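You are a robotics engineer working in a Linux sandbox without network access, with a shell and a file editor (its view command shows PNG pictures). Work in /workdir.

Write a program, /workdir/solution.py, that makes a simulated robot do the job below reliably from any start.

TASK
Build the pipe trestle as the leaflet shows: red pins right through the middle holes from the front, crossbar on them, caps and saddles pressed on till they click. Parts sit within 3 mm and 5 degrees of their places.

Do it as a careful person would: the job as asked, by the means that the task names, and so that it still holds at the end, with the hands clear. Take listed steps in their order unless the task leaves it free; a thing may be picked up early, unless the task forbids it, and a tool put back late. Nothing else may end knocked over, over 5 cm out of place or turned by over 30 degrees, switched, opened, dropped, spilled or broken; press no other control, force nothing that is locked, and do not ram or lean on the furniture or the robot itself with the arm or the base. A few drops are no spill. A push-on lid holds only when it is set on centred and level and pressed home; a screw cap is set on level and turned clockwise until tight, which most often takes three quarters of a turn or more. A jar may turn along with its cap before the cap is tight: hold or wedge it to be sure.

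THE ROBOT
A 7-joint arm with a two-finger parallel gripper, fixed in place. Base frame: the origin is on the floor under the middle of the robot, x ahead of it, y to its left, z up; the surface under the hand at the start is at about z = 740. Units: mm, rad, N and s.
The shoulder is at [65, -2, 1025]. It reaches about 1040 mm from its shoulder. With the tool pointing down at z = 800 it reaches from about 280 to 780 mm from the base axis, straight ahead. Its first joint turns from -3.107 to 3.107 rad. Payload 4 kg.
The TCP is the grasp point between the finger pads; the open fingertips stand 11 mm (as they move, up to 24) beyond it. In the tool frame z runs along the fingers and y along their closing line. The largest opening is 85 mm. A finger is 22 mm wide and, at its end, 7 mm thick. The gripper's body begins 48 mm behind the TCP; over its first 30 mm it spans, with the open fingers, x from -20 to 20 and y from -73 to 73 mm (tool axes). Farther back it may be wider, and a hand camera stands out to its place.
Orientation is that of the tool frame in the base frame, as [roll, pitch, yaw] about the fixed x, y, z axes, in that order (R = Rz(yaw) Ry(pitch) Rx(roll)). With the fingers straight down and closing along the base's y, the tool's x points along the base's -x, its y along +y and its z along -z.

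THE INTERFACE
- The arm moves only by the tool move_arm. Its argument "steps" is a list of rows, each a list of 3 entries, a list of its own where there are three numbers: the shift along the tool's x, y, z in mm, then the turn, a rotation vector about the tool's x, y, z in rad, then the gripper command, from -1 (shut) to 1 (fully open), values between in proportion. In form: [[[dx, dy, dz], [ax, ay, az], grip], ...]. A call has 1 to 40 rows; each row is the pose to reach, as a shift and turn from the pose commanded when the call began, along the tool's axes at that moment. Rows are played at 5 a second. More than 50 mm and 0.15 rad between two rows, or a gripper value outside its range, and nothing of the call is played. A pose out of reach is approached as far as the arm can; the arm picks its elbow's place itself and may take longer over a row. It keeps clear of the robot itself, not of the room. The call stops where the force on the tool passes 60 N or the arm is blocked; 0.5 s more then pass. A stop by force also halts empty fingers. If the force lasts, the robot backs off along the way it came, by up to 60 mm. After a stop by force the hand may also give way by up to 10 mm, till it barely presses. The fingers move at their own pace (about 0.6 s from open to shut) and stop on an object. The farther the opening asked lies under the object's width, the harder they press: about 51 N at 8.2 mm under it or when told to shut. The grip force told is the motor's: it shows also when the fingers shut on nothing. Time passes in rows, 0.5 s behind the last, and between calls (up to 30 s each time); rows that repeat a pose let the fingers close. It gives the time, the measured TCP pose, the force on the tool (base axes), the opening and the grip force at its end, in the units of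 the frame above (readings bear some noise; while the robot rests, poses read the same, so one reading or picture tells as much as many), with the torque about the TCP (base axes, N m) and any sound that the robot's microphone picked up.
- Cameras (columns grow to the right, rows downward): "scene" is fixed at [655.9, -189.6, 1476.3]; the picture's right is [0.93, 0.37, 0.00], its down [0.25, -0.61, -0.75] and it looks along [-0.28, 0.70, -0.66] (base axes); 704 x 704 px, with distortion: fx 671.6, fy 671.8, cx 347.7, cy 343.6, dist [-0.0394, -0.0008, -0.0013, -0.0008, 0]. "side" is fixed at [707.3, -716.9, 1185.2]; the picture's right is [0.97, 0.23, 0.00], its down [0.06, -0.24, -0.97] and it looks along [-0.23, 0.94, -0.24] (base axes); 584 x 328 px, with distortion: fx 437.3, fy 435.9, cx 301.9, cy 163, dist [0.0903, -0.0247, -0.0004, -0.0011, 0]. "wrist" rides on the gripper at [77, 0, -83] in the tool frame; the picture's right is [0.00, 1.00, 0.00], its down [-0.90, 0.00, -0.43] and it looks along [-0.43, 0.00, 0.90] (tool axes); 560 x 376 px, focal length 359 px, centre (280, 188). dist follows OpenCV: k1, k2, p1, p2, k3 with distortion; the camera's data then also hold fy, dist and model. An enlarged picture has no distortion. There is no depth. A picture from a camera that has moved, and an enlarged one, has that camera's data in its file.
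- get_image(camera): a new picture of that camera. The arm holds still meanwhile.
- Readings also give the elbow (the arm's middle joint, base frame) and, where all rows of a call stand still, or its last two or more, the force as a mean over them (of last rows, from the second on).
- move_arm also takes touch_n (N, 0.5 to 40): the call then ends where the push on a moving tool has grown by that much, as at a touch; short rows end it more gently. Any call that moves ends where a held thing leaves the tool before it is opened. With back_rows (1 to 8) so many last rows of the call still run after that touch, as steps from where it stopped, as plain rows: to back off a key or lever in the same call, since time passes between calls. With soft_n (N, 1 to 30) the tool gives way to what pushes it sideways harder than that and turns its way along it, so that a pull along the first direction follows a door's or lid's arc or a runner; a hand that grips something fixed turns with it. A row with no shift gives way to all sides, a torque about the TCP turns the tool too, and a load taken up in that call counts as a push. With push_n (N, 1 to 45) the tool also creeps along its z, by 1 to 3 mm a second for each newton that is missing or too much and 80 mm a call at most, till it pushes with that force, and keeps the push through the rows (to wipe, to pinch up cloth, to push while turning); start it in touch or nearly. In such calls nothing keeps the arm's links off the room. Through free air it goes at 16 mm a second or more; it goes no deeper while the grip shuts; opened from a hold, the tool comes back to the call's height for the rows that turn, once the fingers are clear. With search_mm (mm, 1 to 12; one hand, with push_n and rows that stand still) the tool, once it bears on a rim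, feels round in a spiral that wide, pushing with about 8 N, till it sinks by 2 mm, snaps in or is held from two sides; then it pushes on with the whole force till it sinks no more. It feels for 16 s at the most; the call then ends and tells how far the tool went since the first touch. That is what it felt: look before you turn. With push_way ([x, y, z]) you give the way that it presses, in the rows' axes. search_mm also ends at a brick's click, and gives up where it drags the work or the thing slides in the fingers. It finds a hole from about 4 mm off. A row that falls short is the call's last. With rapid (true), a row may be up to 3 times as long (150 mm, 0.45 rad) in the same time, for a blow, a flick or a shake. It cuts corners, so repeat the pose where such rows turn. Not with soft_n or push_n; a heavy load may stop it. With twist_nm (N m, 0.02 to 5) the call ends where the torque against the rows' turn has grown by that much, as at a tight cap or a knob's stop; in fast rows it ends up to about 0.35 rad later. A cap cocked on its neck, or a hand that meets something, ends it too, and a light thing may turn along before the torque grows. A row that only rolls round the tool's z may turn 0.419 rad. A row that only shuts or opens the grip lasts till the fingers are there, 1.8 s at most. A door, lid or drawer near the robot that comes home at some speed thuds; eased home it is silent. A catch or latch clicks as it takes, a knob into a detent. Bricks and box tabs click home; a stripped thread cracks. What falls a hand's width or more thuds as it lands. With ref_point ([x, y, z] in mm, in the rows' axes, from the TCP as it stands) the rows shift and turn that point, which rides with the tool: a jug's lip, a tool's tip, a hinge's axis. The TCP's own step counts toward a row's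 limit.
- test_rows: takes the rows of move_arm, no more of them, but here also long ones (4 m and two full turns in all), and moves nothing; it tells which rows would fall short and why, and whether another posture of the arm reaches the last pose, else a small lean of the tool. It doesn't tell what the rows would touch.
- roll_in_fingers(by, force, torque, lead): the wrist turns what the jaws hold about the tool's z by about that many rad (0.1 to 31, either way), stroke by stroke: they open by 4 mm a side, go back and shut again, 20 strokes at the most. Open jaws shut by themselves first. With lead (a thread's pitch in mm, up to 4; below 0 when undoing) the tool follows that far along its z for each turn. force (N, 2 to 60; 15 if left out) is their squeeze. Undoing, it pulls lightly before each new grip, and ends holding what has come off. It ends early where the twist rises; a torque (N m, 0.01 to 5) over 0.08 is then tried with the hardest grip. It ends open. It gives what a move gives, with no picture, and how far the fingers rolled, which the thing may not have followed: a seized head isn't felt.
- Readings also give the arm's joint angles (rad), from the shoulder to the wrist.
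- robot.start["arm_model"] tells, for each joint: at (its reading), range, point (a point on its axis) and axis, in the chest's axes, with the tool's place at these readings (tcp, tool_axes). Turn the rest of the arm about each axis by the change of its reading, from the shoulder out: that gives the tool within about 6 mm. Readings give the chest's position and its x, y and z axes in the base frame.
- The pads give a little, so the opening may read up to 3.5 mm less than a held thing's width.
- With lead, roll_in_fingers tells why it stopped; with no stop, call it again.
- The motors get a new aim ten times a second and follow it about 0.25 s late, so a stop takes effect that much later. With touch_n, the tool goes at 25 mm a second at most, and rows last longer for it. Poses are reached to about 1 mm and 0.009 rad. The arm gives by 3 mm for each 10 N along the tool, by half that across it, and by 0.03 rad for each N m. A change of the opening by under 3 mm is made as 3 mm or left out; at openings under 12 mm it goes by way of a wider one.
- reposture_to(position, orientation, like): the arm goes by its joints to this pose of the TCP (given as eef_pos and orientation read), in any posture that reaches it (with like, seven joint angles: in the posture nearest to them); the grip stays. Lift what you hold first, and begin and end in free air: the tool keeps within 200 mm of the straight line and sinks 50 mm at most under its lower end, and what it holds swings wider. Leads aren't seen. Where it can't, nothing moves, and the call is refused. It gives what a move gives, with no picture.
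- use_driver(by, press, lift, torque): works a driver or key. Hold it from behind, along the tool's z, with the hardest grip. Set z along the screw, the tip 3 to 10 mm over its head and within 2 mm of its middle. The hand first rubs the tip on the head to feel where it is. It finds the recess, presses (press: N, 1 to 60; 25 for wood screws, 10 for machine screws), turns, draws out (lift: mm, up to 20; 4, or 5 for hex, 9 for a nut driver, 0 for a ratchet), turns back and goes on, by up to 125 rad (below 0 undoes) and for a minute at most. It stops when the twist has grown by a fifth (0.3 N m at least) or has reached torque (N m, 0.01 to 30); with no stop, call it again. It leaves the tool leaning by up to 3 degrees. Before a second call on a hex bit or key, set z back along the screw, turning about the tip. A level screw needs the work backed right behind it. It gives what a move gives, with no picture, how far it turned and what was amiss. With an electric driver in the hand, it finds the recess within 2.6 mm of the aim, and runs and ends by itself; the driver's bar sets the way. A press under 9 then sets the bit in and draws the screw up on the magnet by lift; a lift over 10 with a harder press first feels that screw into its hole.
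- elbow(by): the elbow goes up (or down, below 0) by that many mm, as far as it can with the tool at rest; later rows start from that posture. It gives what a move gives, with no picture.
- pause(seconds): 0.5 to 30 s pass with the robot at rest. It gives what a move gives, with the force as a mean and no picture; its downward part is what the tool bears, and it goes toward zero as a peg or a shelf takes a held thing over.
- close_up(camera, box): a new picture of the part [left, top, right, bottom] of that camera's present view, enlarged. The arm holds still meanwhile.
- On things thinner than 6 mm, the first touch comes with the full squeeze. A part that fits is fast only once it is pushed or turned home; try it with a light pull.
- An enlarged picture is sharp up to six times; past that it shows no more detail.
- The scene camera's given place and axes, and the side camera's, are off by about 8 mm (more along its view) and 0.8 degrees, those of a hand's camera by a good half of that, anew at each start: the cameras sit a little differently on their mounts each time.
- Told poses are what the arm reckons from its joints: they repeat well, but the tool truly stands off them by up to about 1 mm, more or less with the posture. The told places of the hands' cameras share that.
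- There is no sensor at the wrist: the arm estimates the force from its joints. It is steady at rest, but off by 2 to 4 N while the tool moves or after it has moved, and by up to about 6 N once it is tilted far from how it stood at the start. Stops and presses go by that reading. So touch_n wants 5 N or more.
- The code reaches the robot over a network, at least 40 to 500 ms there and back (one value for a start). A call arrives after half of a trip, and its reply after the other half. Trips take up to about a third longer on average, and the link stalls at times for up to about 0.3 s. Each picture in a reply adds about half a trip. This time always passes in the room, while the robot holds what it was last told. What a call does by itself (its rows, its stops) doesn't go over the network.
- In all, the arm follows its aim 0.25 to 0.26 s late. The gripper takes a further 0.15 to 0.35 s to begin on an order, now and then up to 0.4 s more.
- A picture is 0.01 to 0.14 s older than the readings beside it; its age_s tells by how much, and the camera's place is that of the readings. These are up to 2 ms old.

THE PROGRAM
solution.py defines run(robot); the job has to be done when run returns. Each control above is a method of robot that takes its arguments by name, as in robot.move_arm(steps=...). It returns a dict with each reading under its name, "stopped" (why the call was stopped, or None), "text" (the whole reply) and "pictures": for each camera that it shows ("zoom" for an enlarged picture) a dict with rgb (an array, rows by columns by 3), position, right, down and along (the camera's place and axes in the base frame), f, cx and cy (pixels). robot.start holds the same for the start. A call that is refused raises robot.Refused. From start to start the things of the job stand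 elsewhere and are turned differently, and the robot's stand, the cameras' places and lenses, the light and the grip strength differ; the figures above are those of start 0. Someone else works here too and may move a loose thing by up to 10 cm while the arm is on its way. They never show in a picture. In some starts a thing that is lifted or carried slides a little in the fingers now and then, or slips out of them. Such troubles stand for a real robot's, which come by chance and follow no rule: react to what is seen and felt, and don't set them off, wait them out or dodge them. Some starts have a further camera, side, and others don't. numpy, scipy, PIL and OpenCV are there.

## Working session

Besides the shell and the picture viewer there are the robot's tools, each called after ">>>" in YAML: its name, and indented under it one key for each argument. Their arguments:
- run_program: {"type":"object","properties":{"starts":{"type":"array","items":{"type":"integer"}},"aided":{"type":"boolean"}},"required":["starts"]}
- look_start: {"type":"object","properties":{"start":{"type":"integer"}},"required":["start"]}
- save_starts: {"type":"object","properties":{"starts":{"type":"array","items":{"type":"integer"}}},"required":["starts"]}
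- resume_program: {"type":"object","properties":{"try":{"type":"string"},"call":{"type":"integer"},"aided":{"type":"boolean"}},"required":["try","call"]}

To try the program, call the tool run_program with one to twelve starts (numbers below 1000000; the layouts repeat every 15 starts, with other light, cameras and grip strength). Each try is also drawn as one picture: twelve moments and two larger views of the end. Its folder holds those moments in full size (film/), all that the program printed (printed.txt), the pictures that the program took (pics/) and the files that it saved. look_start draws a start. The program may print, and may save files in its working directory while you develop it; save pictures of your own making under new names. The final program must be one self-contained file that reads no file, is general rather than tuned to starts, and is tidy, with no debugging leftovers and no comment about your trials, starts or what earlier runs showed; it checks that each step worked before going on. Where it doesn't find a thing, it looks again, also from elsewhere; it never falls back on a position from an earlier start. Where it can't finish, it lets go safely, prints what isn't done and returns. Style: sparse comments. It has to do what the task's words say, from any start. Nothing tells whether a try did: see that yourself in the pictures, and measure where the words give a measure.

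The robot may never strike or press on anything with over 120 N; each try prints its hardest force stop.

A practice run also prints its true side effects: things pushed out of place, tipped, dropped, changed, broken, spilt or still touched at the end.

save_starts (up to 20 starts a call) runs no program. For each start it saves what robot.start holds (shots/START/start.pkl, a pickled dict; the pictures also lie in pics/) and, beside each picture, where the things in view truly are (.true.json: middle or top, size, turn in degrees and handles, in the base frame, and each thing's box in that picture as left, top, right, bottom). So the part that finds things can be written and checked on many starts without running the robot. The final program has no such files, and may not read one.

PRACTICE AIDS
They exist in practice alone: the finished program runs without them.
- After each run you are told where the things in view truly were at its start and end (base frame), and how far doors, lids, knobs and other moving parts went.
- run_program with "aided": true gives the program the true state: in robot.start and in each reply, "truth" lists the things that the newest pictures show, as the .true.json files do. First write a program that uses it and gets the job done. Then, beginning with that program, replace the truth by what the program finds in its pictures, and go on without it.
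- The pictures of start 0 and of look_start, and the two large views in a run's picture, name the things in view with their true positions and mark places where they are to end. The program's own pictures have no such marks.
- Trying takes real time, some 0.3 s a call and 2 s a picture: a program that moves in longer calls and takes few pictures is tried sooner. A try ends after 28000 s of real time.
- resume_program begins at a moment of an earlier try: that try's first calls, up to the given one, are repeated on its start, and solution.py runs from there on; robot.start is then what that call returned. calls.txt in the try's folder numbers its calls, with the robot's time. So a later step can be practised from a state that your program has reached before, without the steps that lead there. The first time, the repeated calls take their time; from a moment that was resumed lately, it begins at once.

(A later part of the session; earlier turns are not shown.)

```bash
cd /workdir && cat dev/p6_scout.py dev/p5_grips.py
```

```text
# ---------------------------------------------------------------- knowing the table

THREE_SIDES, FOUR_SIDES = (2.1, 0, -2.1), (-2.3, -.8, .8, 2.3)


class Scout:
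    """Moves the hand about, looks with its camera and keeps track of what stands where."""

    def __init__(self, robot):
        self.robot, self.arm, self.camera = robot, Arm(robot), Camera()
        self.things, self.foot = [], None
        self.floor, self.walls = [(frame(), span(4000, 4000, (0, TABLE_Z)))], []
        self.bare = np.zeros(len(GRID), bool)
        picture = robot.start["pictures"]["wrist"]
        self.f, self.centre = picture["f"], np.array([picture["cx"], picture["cy"]])
        self.size = np.array(picture["rgb"].shape[1::-1])

    def others(self, thing):
        return [t for t in self.things if t is not thing]

    def obstacles(self, without=None):
        return self.walls + [s for t in self.others(without) if t is not self.arm.held for s in t.solids()]

    def loose(self, kind=None):
        return [t for t in self.things if t.kind in KIT and kind in (None, t.kind) and not t.placed]

    def built(self):
        return [self.foot] + [t for t in self.things if t.placed]

    def missing(self):
        lack = {name: kind.count - sum(t.kind == name for t in self.things) for name, kind in KIT.items()}
        return {name: count for name, count in lack.items() if count > 0}

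    def inland(self, points):
        """How far inside the table's edge each point lies."""
        table = cv2.convexHull(np.float32(GRID[self.bare, :2]))
        return np.array([cv2.pointPolygonTest(table, point[:2].tolist(), True) for point in points])

    def sag(self):
        """How far the held part may sink in the fingers on its way."""
        return max(KIT[self.arm.held.kind].sinks) if self.arm.held else 0

    def gap(self, T):
        return clearance([T], self.arm.solids(), self.floor + self.obstacles())[0]

    def way_to(self, T):
        return route(self.arm.aim, self.arm.joints[6], T, self.arm.solids(), self.floor + self.obstacles())

    def parked(self, swing=0.0):
        """A pose high up and drawn in, at about the hand's bearing."""
        bearing, *_, spin = wound(self.arm.aim, self.arm.joints[6])
        return from_polar((min(bearing, 1.1) + swing, 420, TABLE_Z + 360, 0, 0, np.clip(spin, -2.4, 2.4)))

    def keep_low(self, T):
        """Carries the held part just over the table, as near to T as it gets with nothing in the way."""
        arm, fixed = self.arm, self.floor + self.obstacles()
        a, b = wound(arm.aim, arm.joints[6]), wound(T, posture(T)[3])
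        low = a.copy()
        low[2] += max(0, TABLE_Z + 55 - carry(arm.held.T, arm.held.shape.corners)[:, 2].min())
        rise, ways = arc(a, low), []
        if not a[2] < low[2] < b[2] - 40 or clearance(rise, arm.solids(), fixed).min() < min(self.gap(arm.aim) - 1.5, 10):
            return
        for wide in (0, 70, -70, 140, -140):
            across = arc(low, np.r_[b[0], b[1] + wide, low[2], b[3:]])
            gaps = np.min([clearance(frame(EZ * z) @ across, arm.solids(), fixed) for z in (-self.sag() / 2, 40, 80, 120)], axis=0)
            inland = self.inland(P[:3, 3] for P in across)
            count = np.r_[(gaps > 18) & reachable(across) & (inland >= min(inland[0], 90)), False].argmin()
            ways += [across[:k + 1] for k in range(2, count)]
        if ways:
            arm.play(rise + min(ways, key=lambda way: np.hypot(*(way[-1] - T)[:2, 3]) + 3 * len(way)))

    def go(self, T):
        arm = self.arm
        arm.raise_elbow()
        if arm.held:
            self.keep_low(T)
        if abs(arm.joints[2]) > 1.5 or arm.joints[5] < 0:
            arm.play(self.way_to(self.parked()), 3)
            if arm.T[2, 3] > TABLE_Z + 300:
                arm.untwist()
        if not arm.play(self.way_to(T), 3):
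            raise Trouble("the arm was stopped on its way")
        if not np.allclose(arm.aim, T):
            arm.reach(T)

    def snap(self, spots=None, margin=10):
        """A picture from the hand, enlarged around the spots if any are given."""
        told, box = self.arm.T @ MOUNT, None
        if spots is not None:
            Y = carry(inverse(told @ self.camera.fix), spots)
            depth = np.maximum(Y[:, 2:], 20)
            uv = np.clip(self.f * Y[:, :2] / depth + self.centre, 0, self.size)
            part = max(((np.ptp(uv, axis=0) + 2 * margin * self.f / depth.min()) / self.size).max(), .25)
            if part < .85:
                low = np.clip((uv.min(0) + uv.max(0) - self.size * part) / 2, 0, self.size * (1 - part))
                box = [int(v) for v in (*low, *(low + self.size * part))]
        if box:
            picture = self.robot.close_up(camera="wrist", box=box)["pictures"]["zoom"]
        else:
            picture = self.robot.get_image(camera="wrist")["pictures"]["wrist"]
        return View(picture, told, self.camera, [(self.arm.T, box) for box in hand_boxes(self.arm.width)[:6]])

    def look(self, thing, spots, R, margin=10):
        """A close picture of spots on a thing, from the handiest pose, turned as R if that shows them all."""
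        middle, carried, others = spots.mean(0), self.arm.solids(), self.obstacles(thing)
        inward = unit(np.cross(middle - SHOULDER, EZ))
        options = itertools.product((0, 1.5, -1.5, 3), (0, .15, .3, .5), (0, 25, 50), (0, 30, -30, 65, -65),
                                    (55, 75, 100, 130, 170, 210, 260, 330))
        options = sorted(options, key=lambda o: 100 * abs(o[0]) + 400 * o[1] + o[2] / 4 + abs(o[3]) + o[4])
        turned = {o[:2]: frame(middle, rot(inward * o[1]) @ rot(EZ * o[0]) @ R) for o in options[::-1]}
        poses = np.array([turned[o[:2]] @ frame(np.negative(o[2:])) for o in options])
        best, shown = None, 0
        for T in poses[reachable(poses)]:
            Y = carry(inverse(T @ MOUNT), spots)
            seen = ((np.abs(Y[:, :2]) + margin) * self.f < Y[:, 2:] * self.size / 2).all(1)
            if seen.sum() > shown:
                seen &= ~hidden(carry(inverse(T), spots), MOUNT[:3, 3], carried[:6] + carried[len(hand(0)):], 2)
            if seen.sum() > shown:
                seen &= ~hidden(spots, carry(T, MOUNT[:3, 3]), others, -1)
            if seen.sum() > shown and self.gap(T) > 15 and self.gap(shifted(T, -self.sag() * EZ)) > 3:
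                best, shown = T, seen.sum()
                if seen.all():
                    break
        if best is None:
            raise Trouble(f"there is no place to look at the {thing.kind} from")
        self.go(best)
        return self.snap(spots, margin)

    def refit(self, thing, views, give=ON_TABLE, **options):
        fit([thing], views, self.others(thing), give, **options)
        log_fit(self, thing, views)  #dbg
        return thing.score

    def follow(self, thing, views, reach):
        """Refits a thing that may have been pushed by up to reach; it stays as it was unless the views show it well."""
        before = thing.T
        if self.refit(thing, views, radii=(3, 2, 1, .7, .5)) < SURE:
            thing.T = before
            self.refit(thing, views, radii=np.geomspace(reach, .7, 10))
        if thing.evidence < 10:
            thing.T = before
        return thing.evidence

    def pictures_from(self, choices, spots=None):
        """A picture from the first safe pose of each choice."""
        views = []
        if not self.arm.held:
            self.arm.opening = 85.0
        for poses in choices:
            safe = (T for T in poses if T[2, 3] > TABLE_Z + 225 and reachable(T) and self.gap(T) > 35)
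            for T in itertools.islice(safe, 3):
                with contextlib.suppress(NoWay):
                    self.go(T)
                    views.append(self.snap(spots, 25))
                    break
        log_views(views)  #dbg
        return views

    def views_round(self, point, spins, distances, spots=None):
        bearing = polar(frame(point))[0]
        choices = [[frame(point, from_polar((bearing, 0, 0, aside, -lean, spin))[:3, :3])
                    @ frame(unit(np.array([.33, 0, -1])) * (distance + farther) - MOUNT[:3, 3])
                    for aside in (0, .2, .4, -.2) for lean in (0, .15, .3, .45, .6, .75) for farther in (0, 60, 130)]
                   for spin, distance in zip(spins, itertools.cycle(distances))]
        return self.pictures_from(choices, spots)

    def sweep(self, bearings, spin=0.0):
        """Pictures from high up, along a near and a far arc over the table."""
        middle = polar(self.foot.T)[0]
        return self.pictures_from(
            [from_polar((middle + bearing * less - 360 * aside / radius, radius * nearer, TABLE_Z + 360, aside, -lean, spin))
             for less in (1, .8, .6) for aside in (0, .15, .3) for nearer in (1, .85)]
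            for radius, lean, order in ((470, .3, 1), (600, .55, -1)) for bearing in bearings[::order])

    def first_sight(self):
        """Finds the foot and the walls roughly, with the scene camera."""
        self.arm.leave_mast()
        for swing in (0, -.4, -.4):
            self.go(self.parked(swing))
            picture = self.robot.get_image(camera="scene")["pictures"]["scene"]
            told = frame(picture["position"], np.c_[picture["right"], picture["down"], picture["along"]])
            scene = View(picture, told, Camera(), [])
            found = search("foot", [scene], [], TABLE_AREA, as_laid_out("foot"), LEVEL, 3.0, 4)
            if found and (found[0].score > SURE or swing):
                self.foot, scene.camera.table = found[0], table_colour([scene], found[0])
                self.things, self.walls = [self.foot], walls(bare_table([scene]))
                return scene
        raise Trouble("the foot is not to be seen")

    def find_foot(self, views):
        """Finds the foot anew; what has been built on it goes along."""
        found, area = [], around(self.foot.middle, 160)
        for some in (views, *([view] for view in views_of(self.foot.middle, views))):
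            if not any(t.score > CERTAIN for t in found):
                found += search("foot", some, self.loose(), area, as_laid_out("foot"), LEVEL, 3.0, 4)[:1]
        if not found:
            raise Trouble("the foot is not to be seen")
        before, T = self.foot.T, max(found, key=lambda t: t.evidence).T
        self.foot.T = flat(*T[:2, 3], TABLE_Z, yaw_of(T))
        self.refit(self.foot, views, radii=(4, 2.5, 1.5, 1, .7))
        change = self.foot.T @ inverse(before)
        for thing in self.things:
            if thing.placed:
                thing.T = change @ thing.T
        return change

    def calibrate(self, things, views, radii):
        """Finds how the camera sits on the hand, together with the places of the things."""
        fit(things, views, [t for t in self.things if t not in things], ON_TABLE, radii,
            camera_give=np.array([5, 5, 7, .012, .012, .012]))
        log("mount", len(views), self.camera.fix[:3, 3], rotvec(self.camera.fix[:3, :3]) * 100, show(self.foot))  #dbg

    def find_mount(self, close, far):
        """Calibrates on the foot, starting from how it seems to move as the hand turns round it."""
        shifts, weights = 2 * level_shifts(20), 1.0
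        seen = np.ravel([shifts[agreement([self.foot], [view], [], shifts, 2.0).argmax(), :2] for view in close])
        if len(close) > 2:
            A = np.vstack([np.c_[np.eye(2), -view.T[:2, :2]] for view in close])
            for _ in range(4):
                x = np.linalg.lstsq((A.T * weights).T, seen * weights, rcond=None)[0]
                weights = 1 / np.hypot(1, (A @ x - seen) / 3)
            self.foot.T = shifted(self.foot.T, (*x[:2], 0))
            self.camera.fix = self.camera.fix @ frame((*x[2:] * .6, 0), rot(np.array([-x[3], x[2], 0]) * .4 / 350))
        self.calibrate([self.foot], close + views_of(self.foot.middle, far, 3), (8, 6, 4, 2.5, 1.5, 1, 1))
        if self.foot.score < .7:
            self.camera.fix = frame()
            raise Trouble("the views of the foot do not agree")

    def find_leaflet(self, scene, views):
        """The leaflet stands in the way and shows pictures of the parts, so it has to be known."""
        found = [t for t in self.things if t.kind == "leaflet"]
        found = found or search("leaflet", [scene, *views], [self.foot], TABLE_AREA, as_laid_out("leaflet"), ON_TABLE, 5.0, 1)
        fit(found, views, [self.foot], ON_TABLE, (14, 10, 6, 4, 2.5, 1.5, 1))
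        self.things = [self.foot, *found]

    def survey(self):
        scene = self.first_sight()
        views = self.sweep((.72, .36, 0, -.36, -.72))
        scene.told = self.find_foot(views) @ scene.told
        self.camera.table = table_colour(views, self.foot)
        self.bare = bare_table(views)
        self.walls = walls(self.bare | bare_table([scene]))
        self.find_leaflet(scene, views)
        close = self.views_round(self.foot.middle, np.linspace(-2.4, 2.4, 7), (300, 400))
        self.find_mount(close, views)
        views += close
        self.find_leaflet(scene, views)
        self.scan(views, TABLE_AREA)
        if self.missing():
            views += self.sweep((1, .55, .18, -.18, -.55, -1), .6)
            self.scan(views, TABLE_AREA)
        self.calibrate([self.foot, *self.loose("post"), *self.loose("crossbar")], views, (1.5, 1, 1, .7))
        self.bare |= bare_table(views)
        for part in self.loose():
            if part.kind == "pin":
                self.floor.append((flat(*part.middle[:2], TABLE_Z, yaw_of(part.T)), span(90, 120, (0, PIN_REST))))
            else:
                self.bare |= hidden(GRID, part.middle + 3000 * EZ, part.solids(), 15)
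        log_things(self, views)  #dbg

    def study(self, kind, point, rough=None):
        """Makes sure of a part and of the way it lies with enlarged pictures from three sides."""
        radius = SHAPES[kind].radius
        spots = carry(rough, SHAPES[kind].corners) if rough is not None else point + corners(span(radius, radius, 28))
        views = self.views_round(point, THREE_SIDES, (300 + radius,), spots)
        found = [settle(kind, rough, views, self.things, ANY_WAY)] if rough is not None else []
        if kind in SMALL:
            found += search_at(kind, views, self.things, point)
        elif found[0].score < .8:
            found += search(kind, views, self.things, around(point, 40), as_leaning(kind), ANY_WAY, tries=12)
        found = distinct([t for t in found if t.score > .55 and shows_colour(t, views, self.things)], self.things)
        log_study(self, kind, point, found, views)  #dbg
        self.things += found[:1]

    def scan(self, views, area):
        """Checks the loose parts against the views and searches the area for those that are missing."""
        for part in self.loose():
            near = views_of(part.middle, views)
            if len(near) > 1 and self.follow(part, near, 7) < -3:
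                self.things.remove(part)
        known = GRID[self.bare, :2]
        area = np.maximum(area[0], known.min(0)), np.minimum(area[1], known.max(0))
        doubtful = {}
        for kind, count in self.missing().items():
            doubtful[kind] = search(kind, views, self.things, area, as_laid_out(kind), ON_TABLE)
            self.things += [t for t in doubtful[kind][:count] if t.score > CERTAIN and t.evidence > 20 and t.T[2, 2] > .99]
        for kind, count in self.missing().items():
            found = distinct(doubtful[kind], self.things)
            for poses in (as_fallen,) if kind in SMALL else (as_fallen, as_leaning):
                if sum(t.score > SURE for t in found) < count:
                    found += search(kind, views, self.things, area, poses(kind), ANY_WAY, tries=14)
                    found = distinct(found, self.things)
            leads = [(t.score, t.body, t.T) for t in found]
            if kind in SMALL:
                leads += [(merit + .2, point, None) for merit, point in blotches(kind, views, self.things, area, count + 1)]
            leads, studied = [lead for lead in leads if self.inland([lead[1]])[0] > -10], []
            for _, point, rough in sorted(leads, key=lambda lead: -lead[0])[:count + 3]:
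                if kind in self.missing() and all(np.hypot(*(point - other)[:2]) > 12 for other in studied):
                    self.study(kind, point, rough)
                    studied.append(point)

    def search_trestle(self, place):
        """Looks for a part that has landed in its place or on top of the trestle."""
        kind, shape, goal, depth = place.kind, SHAPES[place.kind], place.goal, KIT[place.kind].depth
        views = self.views_round(carry(goal, shape.middle), THREE_SIDES, (330,), carry(goal, shape.corners))
        found = [Thing(kind, shifted(goal, -place.way * short) @ turn(axis, 5 / shape.radius))
                 for short in np.arange(0, depth + 5, 5) for axis in (0 * EZ, EX, -EX, EY, -EY)]
        for part in found:
            fit([part], views, self.things, ANY_WAY, (4, 2.5, 1.5, 1, .7, .5))
        part = max(found, key=lambda t: t.evidence)
        short, aside, askew = place.misfit(part)
        log("in place?", show(part), "short", short, "aside", aside, "askew", askew); log_study(self, kind, goal[:3, 3], [part], views)  #dbg
        if part.score > SURE and short > -3 and shows_colour(part, views, self.things):
            self.things.append(part)
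            if short < depth - 3 and aside < 4 and askew < .15:
                place.part, part.placed = part, True
        elif kind in SMALL:
            middle = self.foot.middle + 120 * EZ
            views = self.views_round(middle, THREE_SIDES, (350,))
            poses = as_fallen(kind, {round(top_spots(t)[:, 2].max() - TABLE_Z) for t in self.built()})
            poses += [shape.resting(np.eye(3), floor=goal[2, 3] - TABLE_Z + 4)]
            for lead in search(kind, views, self.things, around(middle, 130), poses, ANY_WAY, tries=14, masked=False)[:2]:
                if kind in self.missing():
                    self.study(kind, lead.body, lead.T)

    def find_again(self, thing, place):
        """Looks for a thing round where it last was, then on the trestle, then farther afield."""
        point, views = np.r_[thing.middle[:2], TABLE_Z], []
        self.things = self.others(thing)
        for reach, distance in ((170, 330), (320, 480)):
            views += self.views_round(point, FOUR_SIDES, (distance,))
            for leaflet in (t for t in self.things if t.kind == "leaflet"):
                self.follow(leaflet, views, 40)
            self.scan(views, around(point, reach))
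            if reach < 200 and place.kind in self.missing():
                self.search_trestle(place)
            log_things(self, views)  #dbg
            if not self.missing():
                return
        self.scan(views + self.sweep((.9, .45, 0, -.45, -.9)), TABLE_AREA)


# ---------------------------------------------------------------- grips and places

class Grip:
    """Tool poses in a part's frame: the fingers close along one of its axes and reach past a point by bite."""

    def __init__(self, kind, point, axis, width, bite, cost=0.0):
        self.point, self.width, self.cost = np.array(point, float), width, cost
        across = frame(point) @ (turn(EZ, np.pi / 2), frame(), turn(EX, np.pi / 2))[axis]
        poses = []
        for flip, tilt in itertools.product((0, np.pi), np.radians(np.arange(-180, 180, 7.5))):
            askew = abs(wrap(4 * tilt)) / 4
            depth = (bite - 11 * np.sin(askew)) / np.cos(askew) - tip_reach(width)
            poses.append(across @ turn(EZ, flip) @ DOWN @ turn(EY, tilt) @ frame((0, 0, depth)))
        self.poses = np.array(poses)[clearance(poses, hand(width + 4), Thing(kind, frame()).solids()) > 1.5]


class Kind:
    """How a kind of part is held, goes in and is pushed home.

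    It goes in along way, from depth before its seat, with the point lead first. variants are the poses, each with
    a cost, in which it may be left at its seat, and nudges are changes of aim to try where it does not go in.
    It may have swung and sunk in the fingers by about one of swings and sinks. stages are depths at which to stop
    and look, and it can be let go when it is less than grace short of its seat.
    """

    def __init__(self, name, count, grips, pushes, depth, clicks=False, way=-EZ, lead=(0, 0, 0), standoff=30.0,
                 variants=None, nudges=None, swings=(), sinks=(0,), stages=(), grace=6.0):
        self.count, self.depth, self.clicks, self.way, self.lead, self.standoff = count, depth, clicks, way, lead, standoff
        self.swings, self.sinks, self.stages, self.grace = swings, sinks, stages, grace
        self.grips, self.pushes = ([Grip(name, *g) for g in given] for given in (grips, pushes))
        self.variants = variants or [(S, 0) for S in SHAPES[name].turns]
        self.nudges = nudges or [frame((x, y, 0)) for x, y in ((0, 0), (0, 0), (1.5, 0), (-1.5, 0), (0, 1.5), (0, -1.5))]


KIT = dict(
    crossbar=Kind("crossbar", 1, [((x, 0, 18), axis, 30, bite, abs(x) + 13 - bite) for x in (0, 25, -25)
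                                  for axis in (1, 2) for bite in (13, 0)],
                  [((0, 0, BAR_TOP), axis, 0, -3) for axis in (0, 1)], 71, swings=(0, .06, -.06, .14, -.14)),
    post=Kind("post", 2, [((0, 0, z), axis, 30, 10, (140 - z) / 4) for z in (140, 105, 65) for axis in (0, 1)],
              [((0, 0, POST_LENGTH), axis, 22, -3) for axis in (0, 1)], SOCKET_TOP - PLATE_TOP, standoff=40.0,
              swings=(0, .06, -.06, .14, -.14, .25, -.25), sinks=(0, 10, 20, 30), grace=33.0),
    pin=Kind("pin", 2, [((0, y, 0), 0, 18, bite, cost + 60 - 10 * bite) for y, cost in ((-4, 0), (-10, 10)) for bite in (6, 4)],
             [((0, -31, 0), 0, 0, 6)], 45,
             way=EY, lead=(0, PIN_TIP, 0), standoff=14.0,
             variants=[(frame((0, -short, 0)) @ turn(EY, roll), 3 * short + 70 * abs(roll))
                       for short in (0, 10) for roll in (0, .2, -.2, .4, -.4)],
             nudges=[frame(), turn(EX, .03)], swings=(.03, .1, .17, .25, .35, .5), stages=(12, 25, 40)),
    saddle=Kind("saddle", 2, [((0, 0, 18), 1, 37, 13), ((0, 0, 18), 1, 37, 9, 4), ((0, 0, 24), 0, 40, 12, 4),
                              ((0, 0, 24), 0, 40, 4, 14)], [((0, 0, 31), 0, 0, -2)], SADDLE_LEG, clicks=True),
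    cap=Kind("cap", 2, [((0, 0, z), axis, width, bite, cost) for axis in (0, 1)
                        for z, width, bite, cost in ((16.5, 34, 10.5, 0), (16.5, 34, 2, 25), (6, 25, 4, 15))],
             [((0, 0, 21), axis, 0, -3) for axis in (0, 1)], CAP_PLUG, clicks=True))


class Place:
    """Where a part belongs: at x along the foot, on or in the parts of bases and resting on those of props."""

    def __init__(self, kind, x, foot, bases=(), props=()):
        self.kind, self.x, self.foot, self.bases, self.props = kind, x, foot, bases, props
        self.part, self.clicked = None, False

    def __str__(self):
        return {-1: "left ", 0: "", 1: "right "}[np.sign(self.x)] + self.kind

    @property
    def hosts(self):
        return [base.part for base in self.bases] or [self.foot]

    @property
    def goal(self):
        T = self.hosts[0].T
        if self.kind == "post":
            return T @ frame((self.x, 0, PLATE_TOP))
        if self.kind == "pin":
            return frame(T[:3, 3], self.foot.T[:3, :3]) @ frame((0, -PIN_SEAT, MIDDLE_HOLE))
        if self.kind == "crossbar":
            a, b = (post.T[:3, 3] for post in self.hosts)
            return flat(*(a + b) / 2, np.arctan2(*(b - a)[1::-1])) @ frame((0, 0, MIDDLE_HOLE + 4.5))
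        return T @ frame((0, 0, POST_LENGTH - CAP_PLUG) if self.kind == "cap" else (self.x, 0, BAR_TOP - SADDLE_LEG))

    @property
    def way(self):
        return self.goal[:3, :3] @ KIT[self.kind].way

    def mouth(self, host):
        """Points round the spot of a host that takes the part."""
        x, z = dict(foot=(self.x, SOCKET_TOP), post=(0, POST_LENGTH), crossbar=(self.x, BAR_TOP))[host.kind]
        return carry(host.T, [(x + a, b, z) for a in (-19, 19) for b in (-19, 19)])

    def misfit(self, part):
        """How far the part stands short of its seat, beside it and askew."""
        offset = self.goal[:3, 3] - part.T[:3, 3]
        short = offset @ self.way
        askew = min(apart(self.goal @ S, part.T)[1] for S in part.shape.turns)
        return short, np.linalg.norm(offset - short * self.way), askew


def places_on(foot):
    posts = [Place("post", x, foot) for x in (-POST_X, POST_X)]
    pins, caps = ([Place(kind, post.x, foot, [post]) for post in posts] for kind in ("pin", "cap"))
    bar = Place("crossbar", 0, foot, posts, pins)
    return [*posts, *pins, bar, *caps, *(Place("saddle", x, foot, [bar]) for x in (-SADDLE_X, SADDLE_X))]


def top_spots(thing):
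    points = carry(thing.T, thing.shape.corners[:8] if thing.kind == "pin" and thing.placed else thing.shape.corners)
    return points[points[:, 2] > points[:, 2].max() - 22]
```

```bash
cd /workdir && cat dev/p1_shapes.py dev/p3_arm.py
```

```text
"""Builds the pipe trestle: posts, pins, crossbar, caps and saddles, in the leaflet's order."""
import contextlib
import itertools

import cv2
import numpy as np
from scipy.spatial.transform import Rotation

EX, EY, EZ = np.eye(3)
TABLE_Z = 740.0

# Sizes of the kit (mm). In the foot's frame x runs along it and the front is at -y.
POST_X, SADDLE_X = 100.0, 36.0
PLATE_TOP, SOCKET_TOP, POST_LENGTH, MIDDLE_HOLE = 12.0, 54.0, 170.0, 95.0
PIN_SEAT, PIN_TIP, PIN_REST = 38.0, 68.0, 6.0
BAR_TOP, CAP_PLUG, SADDLE_LEG = 33.0, 12.0, 17.0


def rot(vector):
    return Rotation.from_rotvec(vector).as_matrix()


def rotvec(R):
    return Rotation.from_matrix(R).as_rotvec()


def frame(p=(0, 0, 0), R=None):
    T = np.eye(4)
    T[:3, 3] = p
    if R is not None:
        T[:3, :3] = R
    return T


def turn(axis, angle):
    return frame(R=rot(np.asarray(axis, float) * angle))


def flat(x, y, z, yaw):
    return frame((x, y, z), rot(EZ * yaw))


def inverse(T):
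    return frame(-T[:3, :3].T @ T[:3, 3], T[:3, :3].T)


def carry(T, points):
    return np.asarray(points, float) @ T[:3, :3].T + T[:3, 3]


def shifted(T, by):
    return frame(T[:3, 3] + by, T[:3, :3])


def unit(v):
    return v / (np.linalg.norm(v, axis=-1, keepdims=True) + 1e-12)


def wrap(angle):
    return (angle + np.pi) % (2 * np.pi) - np.pi


def yaw_of(T):
    return np.arctan2(T[1, 0], T[0, 0])


def apart(A, B):
    """Distance and angle between two poses."""
    return np.linalg.norm(A[:3, 3] - B[:3, 3]), np.linalg.norm(rotvec(A[:3, :3].T @ B[:3, :3]))


# ---------------------------------------------------------------- shapes

# Pairs of colour mixes, one of which rises across an edge from outside to inside. ANY takes whatever change there is.
ANY, LIGHT, DARK, BLUE, RED = np.tile([(0, 0, 0), (.59, .59, .59), (-.59, -.59, -.59), (-.3, -.7, 1), (1, -1.3, 0)], 2)
BLACK = np.array([1, -2, 1, -.1, -.1, -.25])


def span(x, y, z):
    """A box as its low and high corner; a single number is a width about zero."""
    return np.array([(-s / 2, s / 2) if np.isscalar(s) else s for s in (x, y, z)], float).T


def corners(box):
    return np.array(list(itertools.product(*box.T)))


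def rounded(box, r, axes=(0, 1, 2)):
    """Hull points of a box with its edges rounded across the given axes."""
    mask = np.isin(np.arange(3), axes)
    ways = unit(np.array([w for w in itertools.product((0, 1, 2), repeat=3) if any(w * mask)]) * mask)
    ways = np.unique(ways.round(6), axis=0)
    middle, half = box.mean(0), (box[1] - box[0]) / 2
    return np.vstack([middle + s * (half - r * mask + r * ways) for s in corners(span(2, 2, 2))])


def lathe(*rings):
    """Hull points of a solid of revolution about y, from (y, radius) rings."""
    a = np.linspace(0, 2 * np.pi, 32, endpoint=False)
    return np.vstack([np.c_[r * np.cos(a), np.full_like(a, y), r * np.sin(a)] for y, r in rings])


def loop(points, inward, T, colour):
    """Edge samples on the xy plane of T, as rows of point, tangent, inward way, facing way and colour."""
    inward = inward @ T[:3, :3].T
    facing = np.tile(T[:3, 2], (len(points), 1))
    return np.hstack([carry(T, points), np.cross(inward, facing), inward, facing, np.tile(colour, (len(points), 1))])


def oblong(w, h, T, colour, step=3.0, corner=3.0, sides=(0, 1, 2, 3)):
    points, inward = [], []
    for side in sides:
        out, along = rot(EZ * side * np.pi / 2)[:, :2].T
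        depth, length = (w, h) if side % 2 == 0 else (h, w)
        for s in np.linspace(corner - length / 2, length / 2 - corner, max(2, int(length / step))):
            points.append(out * depth / 2 + along * s)
            inward.append(-out)
    return loop(np.array(points), np.array(inward), T, colour)


def circle(r, T, colour, count=10):
    a = np.linspace(0, 2 * np.pi, count, endpoint=False)
    out = np.c_[np.cos(a), np.sin(a), 0 * a]
    return loop(out * r, -out, T, colour)


class Shape:
    """Convex pieces that make the outline, drawn edges, and boxes that hide things and stand in the way.

    rests are the ways it can lie on the table, as turns in degrees about x and y; the first is the usual one.
    mark holds points that stand out from what lies a distance to either side along x, and that distance.
    """

    def __init__(self, pieces, edges, boxes, symmetry=1, rests=((0, 0),), mark=None):
        self.pieces, self.boxes, self.symmetry, self.mark = pieces, boxes, symmetry, mark
        self.edges = np.vstack(edges) if edges else np.zeros((0, 18))
        self.turns = [turn(EZ, 2 * np.pi * k / symmetry) for k in range(symmetry)]
        self.rests = [rot(np.radians((*rest, 0))) for rest in rests]
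        self.corners = np.vstack([corners(b) for b in boxes])
        self.hull = np.vstack([points for points, _ in pieces]) if pieces else self.corners
        self.middle = (self.corners.min(0) + self.corners.max(0)) / 2
        self.radius = np.linalg.norm(self.corners - self.middle, axis=1).max()

    def resting(self, R, xy=(0, 0), floor=0.0):
        """The pose, turned by R, with the middle over xy and the lowest point this far over the table."""
        return frame((*(xy - (R @ self.middle)[:2]), TABLE_Z + floor - (self.hull @ R[2]).min()), R)


def foot_shape():
    edges = [oblong(90.3, 18.3, frame((0, -30, PLATE_TOP + .2)), LIGHT, corner=2)]
    boxes = [span(300, 90, (0, PLATE_TOP))]
    for x in (-POST_X, POST_X):
        edges.append(oblong(33.8, 33.8, frame((x, 0, SOCKET_TOP)), DARK, step=4, corner=4))
        boxes.append(span((x - 19, x + 19), 38, (PLATE_TOP, SOCKET_TOP)))
    edges.append(oblong(299.6, 89.6, frame((0, 0, PLATE_TOP - .5)), ANY, step=8))
    return Shape([], edges, boxes)


def post_shape():
    body = span(30, 30, (0, POST_LENGTH))
    edges = []
    for end in (frame((0, 0, POST_LENGTH)), turn(EX, np.pi)):
        edges += [oblong(30.1, 30.1, end, ANY, corner=4), oblong(26, 26, end, DARK, step=2)]
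    for side, z in itertools.product(range(4), (MIDDLE_HOLE - 25, MIDDLE_HOLE, MIDDLE_HOLE + 25)):
        edges.append(circle(4.7, turn(EZ, side * np.pi / 2) @ frame((15, 0, z)) @ turn(EY, np.pi / 2), ANY, 14))
    return Shape([(rounded(body, 3, (0, 1)), ANY)], edges, [body], 4, ((0, 0), (90, 0), (180, 0)))


def bar_shape():
    tube = span(163, 30, (3, BAR_TOP))
    pieces, boxes = [(rounded(tube, 2.5, (1, 2)), ANY)], [tube]
    edges = [oblong(160, 28.4, frame((0, 0, BAR_TOP - .3)), LIGHT, step=5, sides=(1, 3))]
    for s in (-1, 1):
        sleeve = span((s * POST_X - 18.5, s * POST_X + 18.5), 37, (0, 36))
        pieces.append((rounded(sleeve, 3, (0, 1)), ANY))
        boxes.append(sleeve)
        for end in (frame((s * POST_X, 0, 36)), frame((s * POST_X, 0, 0)) @ turn(EX, np.pi)):
            edges += [oblong(37.1, 37.1, end, ANY, corner=4), oblong(32.4, 32.4, end, DARK)]
        edges.append(oblong(16.6, 8.6, frame((s * SADDLE_X, 0, BAR_TOP)), DARK, step=2, corner=2))
        edges += [oblong(19.6, 8.5, frame((x, -15 * s, 18)) @ turn(EX, s * np.pi / 2), DARK, corner=2) for x in (-54, -18, 18, 54)]
    slots = [(s * SADDLE_X + x, y, BAR_TOP) for s in (-1, 1) for x in (-4, 0, 4) for y in range(-4, 5)]
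    return Shape(pieces, edges, boxes, 2, ((0, 0), (90, 0), (180, 0)), (slots, 16))


def pin_shape():
    """The shaft mirrors its surroundings, so only its collar and tip count toward the outline."""
    pieces = [(lathe((-15, 7.3), (-14.5, 8.5), (-13.2, 9), (13.2, 9), (14.5, 8.5), (15, 7.3)), RED),
              (lathe((15, 5.5), (23, 5.5)), ANY), (lathe((23, 4), (57, 4)), None),
              (lathe((56, 3.9), (62, 3.9), (PIN_TIP, 1.5)), ANY)]
    edges = [circle(5.5, frame((0, 15, 0)) @ turn(EX, -np.pi / 2), -RED, 24),
             circle(8.9, frame((0, -13.8, 0)) @ turn(EX, np.pi / 2), ANY, 36)]
    boxes = [span(18, (-14, 15), 18), span(7.5, (15, PIN_TIP), 7.5)]
    return Shape(pieces, edges, boxes, 1, ((0, 0), (-5.3, 0)), (np.outer(range(20, 62, 3), EY), 8))


def cap_shape():
    head, plug = span(34, 34, (CAP_PLUG, 21)), span(25, 25, (0, CAP_PLUG))
    pieces = [(rounded(head, 2), BLACK), (rounded(plug, 1), BLACK)]
    return Shape(pieces, [], [head, plug], 4, ((0, 0), (72, 0), (90, 0), (180, 0)))


def saddle_shape():
    profile = [(0, 21.5), (5, 22.2), (10, 24.6), (13, 27.2), (15.7, 31), (20, 31)]
    pieces = []
    for s in (-1, 1):
        for (x0, z0), (x1, z1) in zip(profile, profile[1:]):
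            section = [(x0, SADDLE_LEG), (x1, SADDLE_LEG), (x1, z1), (x0, z0)]
            pieces.append((np.array([(s * x, y, z) for x, z in section for y in (-18.4, 18.4)]), BLUE))
        section = [(18.4, SADDLE_LEG), (15.4, SADDLE_LEG), (15.4, 4), (17.4, 0), (18.4, 0)]
        pieces.append((np.array([(x, s * y, z) for y, z in section for x in (-14, 14)], float), BLUE))
    boxes = [span(40, 37, (SADDLE_LEG, 31))] + [span(28, y, (0, SADDLE_LEG)) for y in ((-18.5, -15.5), (15.5, 18.5))]
    return Shape(pieces, [], boxes, 2, ((0, 0), (90, 0), (0, 90), (0, 70), (180, 0)))


def leaflet_shape():
    edges = [oblong(420, 300, frame(), ANY, step=16, sides=(0, 1, 2)), oblong(420, 300, frame(), LIGHT, step=12, sides=(3,))]
    return Shape([], edges, [span(420, (-150, -90), (-10.5, 0)), span(420, (-90, 150), (-10.5, 0))], rests=((60, 0),))


SHAPES = dict(foot=foot_shape(), post=post_shape(), crossbar=bar_shape(), pin=pin_shape(),
              cap=cap_shape(), saddle=saddle_shape(), leaflet=leaflet_shape())


def tip_reach(width):
    """How far the fingertips stand beyond the TCP at this opening."""
    return np.interp(width, (0, 18, 30, 45, 60, 72, 85), (24, 23.8, 23.2, 21.5, 18.6, 15.4, 11))


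def hand_boxes(width):
    """The hand in the tool frame; the first two boxes are the pads."""
    w, tip = width / 2, tip_reach(width)
    finger = [(22, 0, 7, tip - 38, tip), (16, 7, 13.5, tip - 38, tip - 6), (30, 0, 32, tip - 58, tip - 36)]
    boxes = [span(x, sorted((s * (w + a), s * (w + b))), (z0, z1)) for x, a, b, z0, z1 in finger for s in (-1, 1)]
    return boxes + [span(30, 104 + width / 2, (-55, -38)), span(40, 124 + width / 4, (-100, -50)),
                    span(80, 80, (-350, -96)), span((-54, -30), 34, (-126, -81)),
                    span((62, 101), 36, (-120, -80)), span((36, 82), 92, (-178, -104))]


class Thing:
    def __init__(self, kind, T):
        self.kind, self.shape, self.T = kind, SHAPES[kind], T
        self.placed = False
        self.score = self.evidence = 0.0

    @property
    def middle(self):
        return carry(self.T, self.shape.middle)

    @property
    def body(self):
        """The middle of the thing, or of a pin's handle."""
        return self.T[:3, 3] if self.kind == "pin" else self.middle

    def solids(self):
        return [(self.T, box) for box in self.shape.boxes]


# ---------------------------------------------------------------- moving the arm

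SHOULDER = np.array([60, 0, 1025.0])
UPPER_ARM, FOREARM, WRIST = 420.8, 314.4, 309.5
LONGEST = 716.0
MAST_HEAD, MAST_ROOM = np.array([-20, 157, 1530.0]), 160.0
PLAY, SLIGHT, HOVER = 16.0, 7.0, 70.0
DOWN = turn(EX, np.pi)
MOUNT = frame((77, 0, -83), Rotation.from_matrix([[0, -.9027, -.4303], [1, 0, 0], [0, -.4303, .9027]]).as_matrix())


class Trouble(Exception):
    """A step did not go as planned; patience is how often the same may happen before it is given up."""
    patience = 4


class NoWay(Trouble):
    """The hand cannot get there from where it is."""


class Lost(Trouble):
    """A thing is not where it was thought to be."""

    def __init__(self, thing, how, patience=7):
        super().__init__(f"the {thing.kind} {how}")
        self.thing, self.patience = thing, patience


def posture(T):
    """With the elbow up: the arm's stretch, the wrist's twist and bend, the hand's roll and the room to the stand's mast."""
    def dot(a, b):
        return np.clip((a * b).sum(-1), -1, 1)

    x, y, z, at = np.moveaxis(np.asarray(T)[..., :3, :], -1, 0)
    way = at - WRIST * z - SHOULDER
    stretch, side = np.linalg.norm(way, axis=-1), unit(np.cross(EZ, way))
    sag = np.arccos(np.clip((FOREARM ** 2 + stretch ** 2 - UPPER_ARM ** 2) / (2 * FOREARM * stretch), -1, 1))[..., None]
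    forearm = unit(way) * np.cos(sag) + np.cross(side, unit(way)) * np.sin(sag)
    hinge = unit(np.cross(forearm, z))
    head = MAST_HEAD - SHOULDER - way
    room = np.linalg.norm(head - forearm * np.clip((head * forearm).sum(-1, keepdims=True), -FOREARM, 0), axis=-1)
    room = np.minimum(room, MAST_ROOM + 300 * (1.65 - np.arctan2(way[..., 1], way[..., 0])))
    return stretch, np.arccos(dot(hinge, side)), np.arccos(dot(forearm, z)), np.arctan2(dot(hinge, x), -dot(hinge, y)), room


def reachable(T, slack=0.0):
    stretch, twist, bend, roll, room = posture(T)
    off_body = np.linalg.norm(np.asarray(T)[..., :2, 3] - SHOULDER[:2], axis=-1) > 180 - 100 * slack
    return (off_body & (stretch > 270 - 200 * slack) & (stretch < LONGEST + 50 * slack) & (twist < 1.4 + 2 * slack)
            & (bend > .3 - slack) & (bend < 1.95 + slack) & (np.abs(roll) < 2.97 + slack)
            & (room > MAST_ROOM - 80 * min(slack, .2)))


def polar(T):
    """A tool pose as bearing, radius, height, lean (two) and spin; at spin 0 the camera points outward."""
    x, y = T[:2, 3] - SHOULDER[:2]
    bearing = np.arctan2(y, x)
    R = (turn(EZ, -bearing) @ T @ DOWN)[:3, :3]
    lean = unit(np.cross(EZ, R[:, 2])) * np.arccos(np.clip(R[2, 2], -1, 1))
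    return np.array([bearing, np.hypot(x, y), T[2, 3], lean[0], lean[1], yaw_of(rot(-lean) @ R)])


def wound(T, roll):
    """The polar form with the spin on the same turn as the hand's last joint."""
    c = polar(T)
    c[5] = roll + wrap(c[5] - roll)
    return c


def from_polar(c):
    bearing, radius, z, lean_x, lean_y, spin = c
    return flat(*SHOULDER[:2], 0, bearing) @ frame((radius, 0, z), rot((lean_x, lean_y, 0))) @ turn(EZ, spin) @ DOWN


def leaned(T):
    """The pose, leaned about the TCP as far as it takes to keep the wrist within reach."""
    way = T[:3, 3] - SHOULDER
    far = np.linalg.norm(way)
    most = np.arccos(np.clip((far ** 2 + WRIST ** 2 - LONGEST ** 2) / (2 * far * WRIST), -1, 1))
    excess = max(0.0, np.arccos(np.clip(T[:3, 2] @ way / far, -1, 1)) - most)
    return frame(T[:3, 3], rot(unit(np.cross(T[:3, 2], way)) * excess) @ T[:3, :3])


def line(A, B, step=30.0, angle=.11):
    distance, swing = apart(A, B)
    count = int(max(distance / step, swing / angle)) + 1
    spin = rotvec(A[:3, :3].T @ B[:3, :3])
    return [frame(A[:3, 3] + (B - A)[:3, 3] * s, A[:3, :3] @ rot(spin * s)) for s in np.arange(1, count + 1) / count]


def arc(a, b):
    change = np.abs(b - a)
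    length = np.linalg.norm([change[0] * max(a[1], b[1]), change[1], change[2]])
    count = int(max(length / 30, (change[0] + change[5] + np.hypot(change[3], change[4])) / .11)) + 1
    return [leaned(from_polar(a + (b - a) * s)) for s in np.arange(1, count + 1) / count]


def clearance(poses, carried, fixed, enough=40.0):
    """For each pose, the least gap between the solids carried there and the fixed ones."""
    def spread(T, boxes):
        halves = (T[..., :3, :3] * (boxes[:, 1] - boxes[:, 0])[:, None] / 2).reshape(-1, 3, 3)
        return ((T[..., :3, :3] * boxes.mean(1)[:, None]).sum(-1) + T[..., :3, 3]).reshape(-1, 3), halves

    least = np.full(len(poses), float(enough))
    if not (len(poses) and carried and fixed):
        return least
    a, A = spread(np.array(poses)[:, None] @ np.array([T for T, _ in carried]), np.array([b for _, b in carried]))
    b, B = spread(np.array([T for T, _ in fixed]), np.array([b for _, b in fixed]))
    i, j = np.nonzero((np.abs(a[:, None] - b) - np.abs(A).sum(2)[:, None] - np.abs(B).sum(2)).max(2) < enough)
    u, v = A[i].transpose(0, 2, 1), B[j].transpose(0, 2, 1)
    axes = unit(np.hstack([u, v, np.cross(u[:, :, None], v[:, None]).reshape(-1, 9, 3) + 1e-6]))
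    gaps = np.abs(axes @ (a[i] - b[j])[..., None])[..., 0] - np.abs(axes @ A[i]).sum(2) - np.abs(axes @ B[j]).sum(2)
    np.minimum.at(least, i // len(carried), gaps.max(1))
    return least


def backed(T, distance):
    return T @ frame((0, 0, -distance))


def route(A, roll, B, carried, fixed):
    """Poses from A to B: straight if that is short and free, else over the top of what stands between."""
    def free(poses, margin):
        return clearance(poses, carried, fixed, margin + 1).min() > margin

    def crest(c, height, inward, lean, bearing):
        return np.r_[min(c[0], bearing), max(c[1] - inward, min(c[1], 330)), height, c[3:5] * lean, c[5]]

    first, last = clearance([A, B], carried, fixed) - 1.5
    a, b = wound(A, roll), wound(B, posture(B)[3])
    if apart(A, B)[0] < 150 and free(arc(a, b), min(first, last, 35)) and reachable(arc(a, b), .1).all():
        return arc(a, b)
    bearings = [np.pi] + [bearing for bearing in (1.35, 1.15) if bearing < max(a[0], b[0])]
    for wanted, back, slack in ((35, 0, .1), (25, 0, .1), (12, 60, .1), (4, 30, .1), (12, 0, 9), (4, 30, 9)):
        start, end = wound(backed(A, back), a[5]), wound(backed(B, back), b[5])
        for rise, *course in itertools.product(range(0, 400, 25), (0, 70, 140), (1, .4), bearings):
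            height = max(start[2], end[2]) + rise
            up, over = crest(start, height, *course), crest(end, height, *course)
            across = arc(up, over)
            if height > 1280 or not free(across, wanted):
                continue
            leave, arrive = arc(start, up), arc(over, end)
            if back:
                leave, arrive = arc(a, start) + leave, arrive + arc(end, b)
            if (free(leave, min(first, wanted / 2)) and free(arrive, min(last, wanted / 2))
                    and reachable(leave + across + arrive, slack).all()):
                return leave + across + arrive
    raise NoWay("there is no free way for the hand")


def hand(width):
    return [(frame(), box) for box in hand_boxes(width)]


class Arm:
    def __init__(self, robot):
        self.robot = robot
        self.opening, self.clicks = 85.0, 0
        self.held, self.in_hand, self.held_width = None, None, 0.0
        self.read(robot.start)
        self.aim = self.T

    def read(self, reply):
        self.T = frame(reply["eef_pos"], Rotation.from_euler("xyz", reply["orientation"]).as_matrix())
        self.width, self.joints = reply["gripper_width"], reply["joint angles"]
        self.clicks += any(line.startswith("heard") and ("snap" in line or "click" in line)
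                           for line in reply["text"].splitlines())
        self.force = np.array(reply["contact_force"], float)
        if self.held:
            self.held.T = self.T @ self.in_hand

    def solids(self):
        width = self.width if self.held else max(self.width, self.opening)
        return hand(width) + ([(self.in_hand, box) for box in self.held.shape.boxes] if self.held else [])

    def play(self, poses, rest=0, **options):
        """Goes through the poses and tells whether the last one was reached."""
        poses = list(poses) + list(poses[-1:]) * rest
        grip = float(np.clip(self.opening / 42.5 - 1, -1, 1))
        while poses:
            count = 22 if len(poses) > 25 else len(poses)
            batch, poses = poses[:count], poses[count:]
            steps = [inverse(self.aim) @ T for T in batch]
            rows = [[T[:3, 3].tolist(), rotvec(T[:3, :3]).tolist(), grip] for T in steps]
            try:
                reply = self.robot.move_arm(steps=rows, **options)
            except self.robot.Refused as refusal:
                raise Trouble(f"a move was refused: {refusal}") from None
            self.read(reply)
            log_move(self, batch, options, reply)  #dbg
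            distance, angle = apart(self.T, batch[-1])
            short = reply["stopped"] or "out of reach" in reply["text"]
            self.aim = self.T if short or (rest and not poses and (distance > 3 or angle > .025)) else batch[-1]
            if self.held and ("left the tool" in reply["text"] or self.width < self.held_width - 6):
                self.lose()
            if short:
                return False
        return True

    def lose(self):
        part, self.held = self.held, None
        self.set_opening(self.held_width + SLIGHT)
        self.back_off()
        raise Lost(part, "slipped out of the fingers")

    def slide(self, T, step=15.0, rest=1, **options):
        return self.play(line(self.aim, T, step), rest, **options)

    def back_off(self):
        self.slide(leaned(backed(self.T, 45)), rest=2)

    def set_opening(self, opening):
        self.opening = opening
        self.play([self.aim], 2)

    def press(self, way, force):
        """Presses with this force; the commanded pose then lies beyond the tool by what the arm gives."""
        self.play([self.aim], 5, push_n=force, push_way=(way @ self.aim[:3, :3]).tolist())
        self.aim = shifted(self.T, way * force * .55)

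    def reach(self, T, rest=3):
        for _ in range(3):
            self.slide(T, rest=rest)
            if np.allclose(self.aim, T):
                return
            if np.linalg.norm(self.force) > 12:
                self.back_off()
                break
        raise Trouble("the hand did not get to its place")

    def trim(self, T, point=(0, 0, 0)):
        """Corrects the aim until this point of the tool reads where the pose T has it."""
        self.reach(T)
        for _ in range(3):
            spin = rotvec(T[:3, :3] @ self.T[:3, :3].T)
            spin *= np.abs(spin) > .005
            at = carry(self.T, point)
            shift = carry(T, point) - at
            if np.abs(shift).max() < .6 and not spin.any():
                break
            self.play([frame(at + shift, rot(spin)) @ shifted(self.aim, -at)], 3)
            self.aim = T

    def leave_mast(self):
        """Swings away from the mast without rising toward its head."""
        here = wound(self.aim, self.joints[6])
        if here[0] > 1.1 and posture(self.aim)[4] < MAST_ROOM:
            self.play(arc(here, np.r_[1.1, here[1:]]), 3)

    def raise_elbow(self):
        if abs(self.joints[2]) > .45:
            with contextlib.suppress(self.robot.Refused):
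                self.read(self.robot.elbow(by=200))

    def untwist(self):
        """Changes to the plain posture of the arm, with the tool ending where it is."""
        bearing, *_, spin = polar(self.T)
        with contextlib.suppress(self.robot.Refused):
            self.read(self.robot.reposture_to(
                position=self.T[:3, 3].tolist(), orientation=Rotation.from_matrix(self.T[:3, :3]).as_euler("xyz").tolist(),
                like=[float(bearing), .3, 0, 1.45, 0, 1.4, float(spin)]))
            self.aim = self.T
            log("!! untwisted", np.array(self.joints))  #dbg
```

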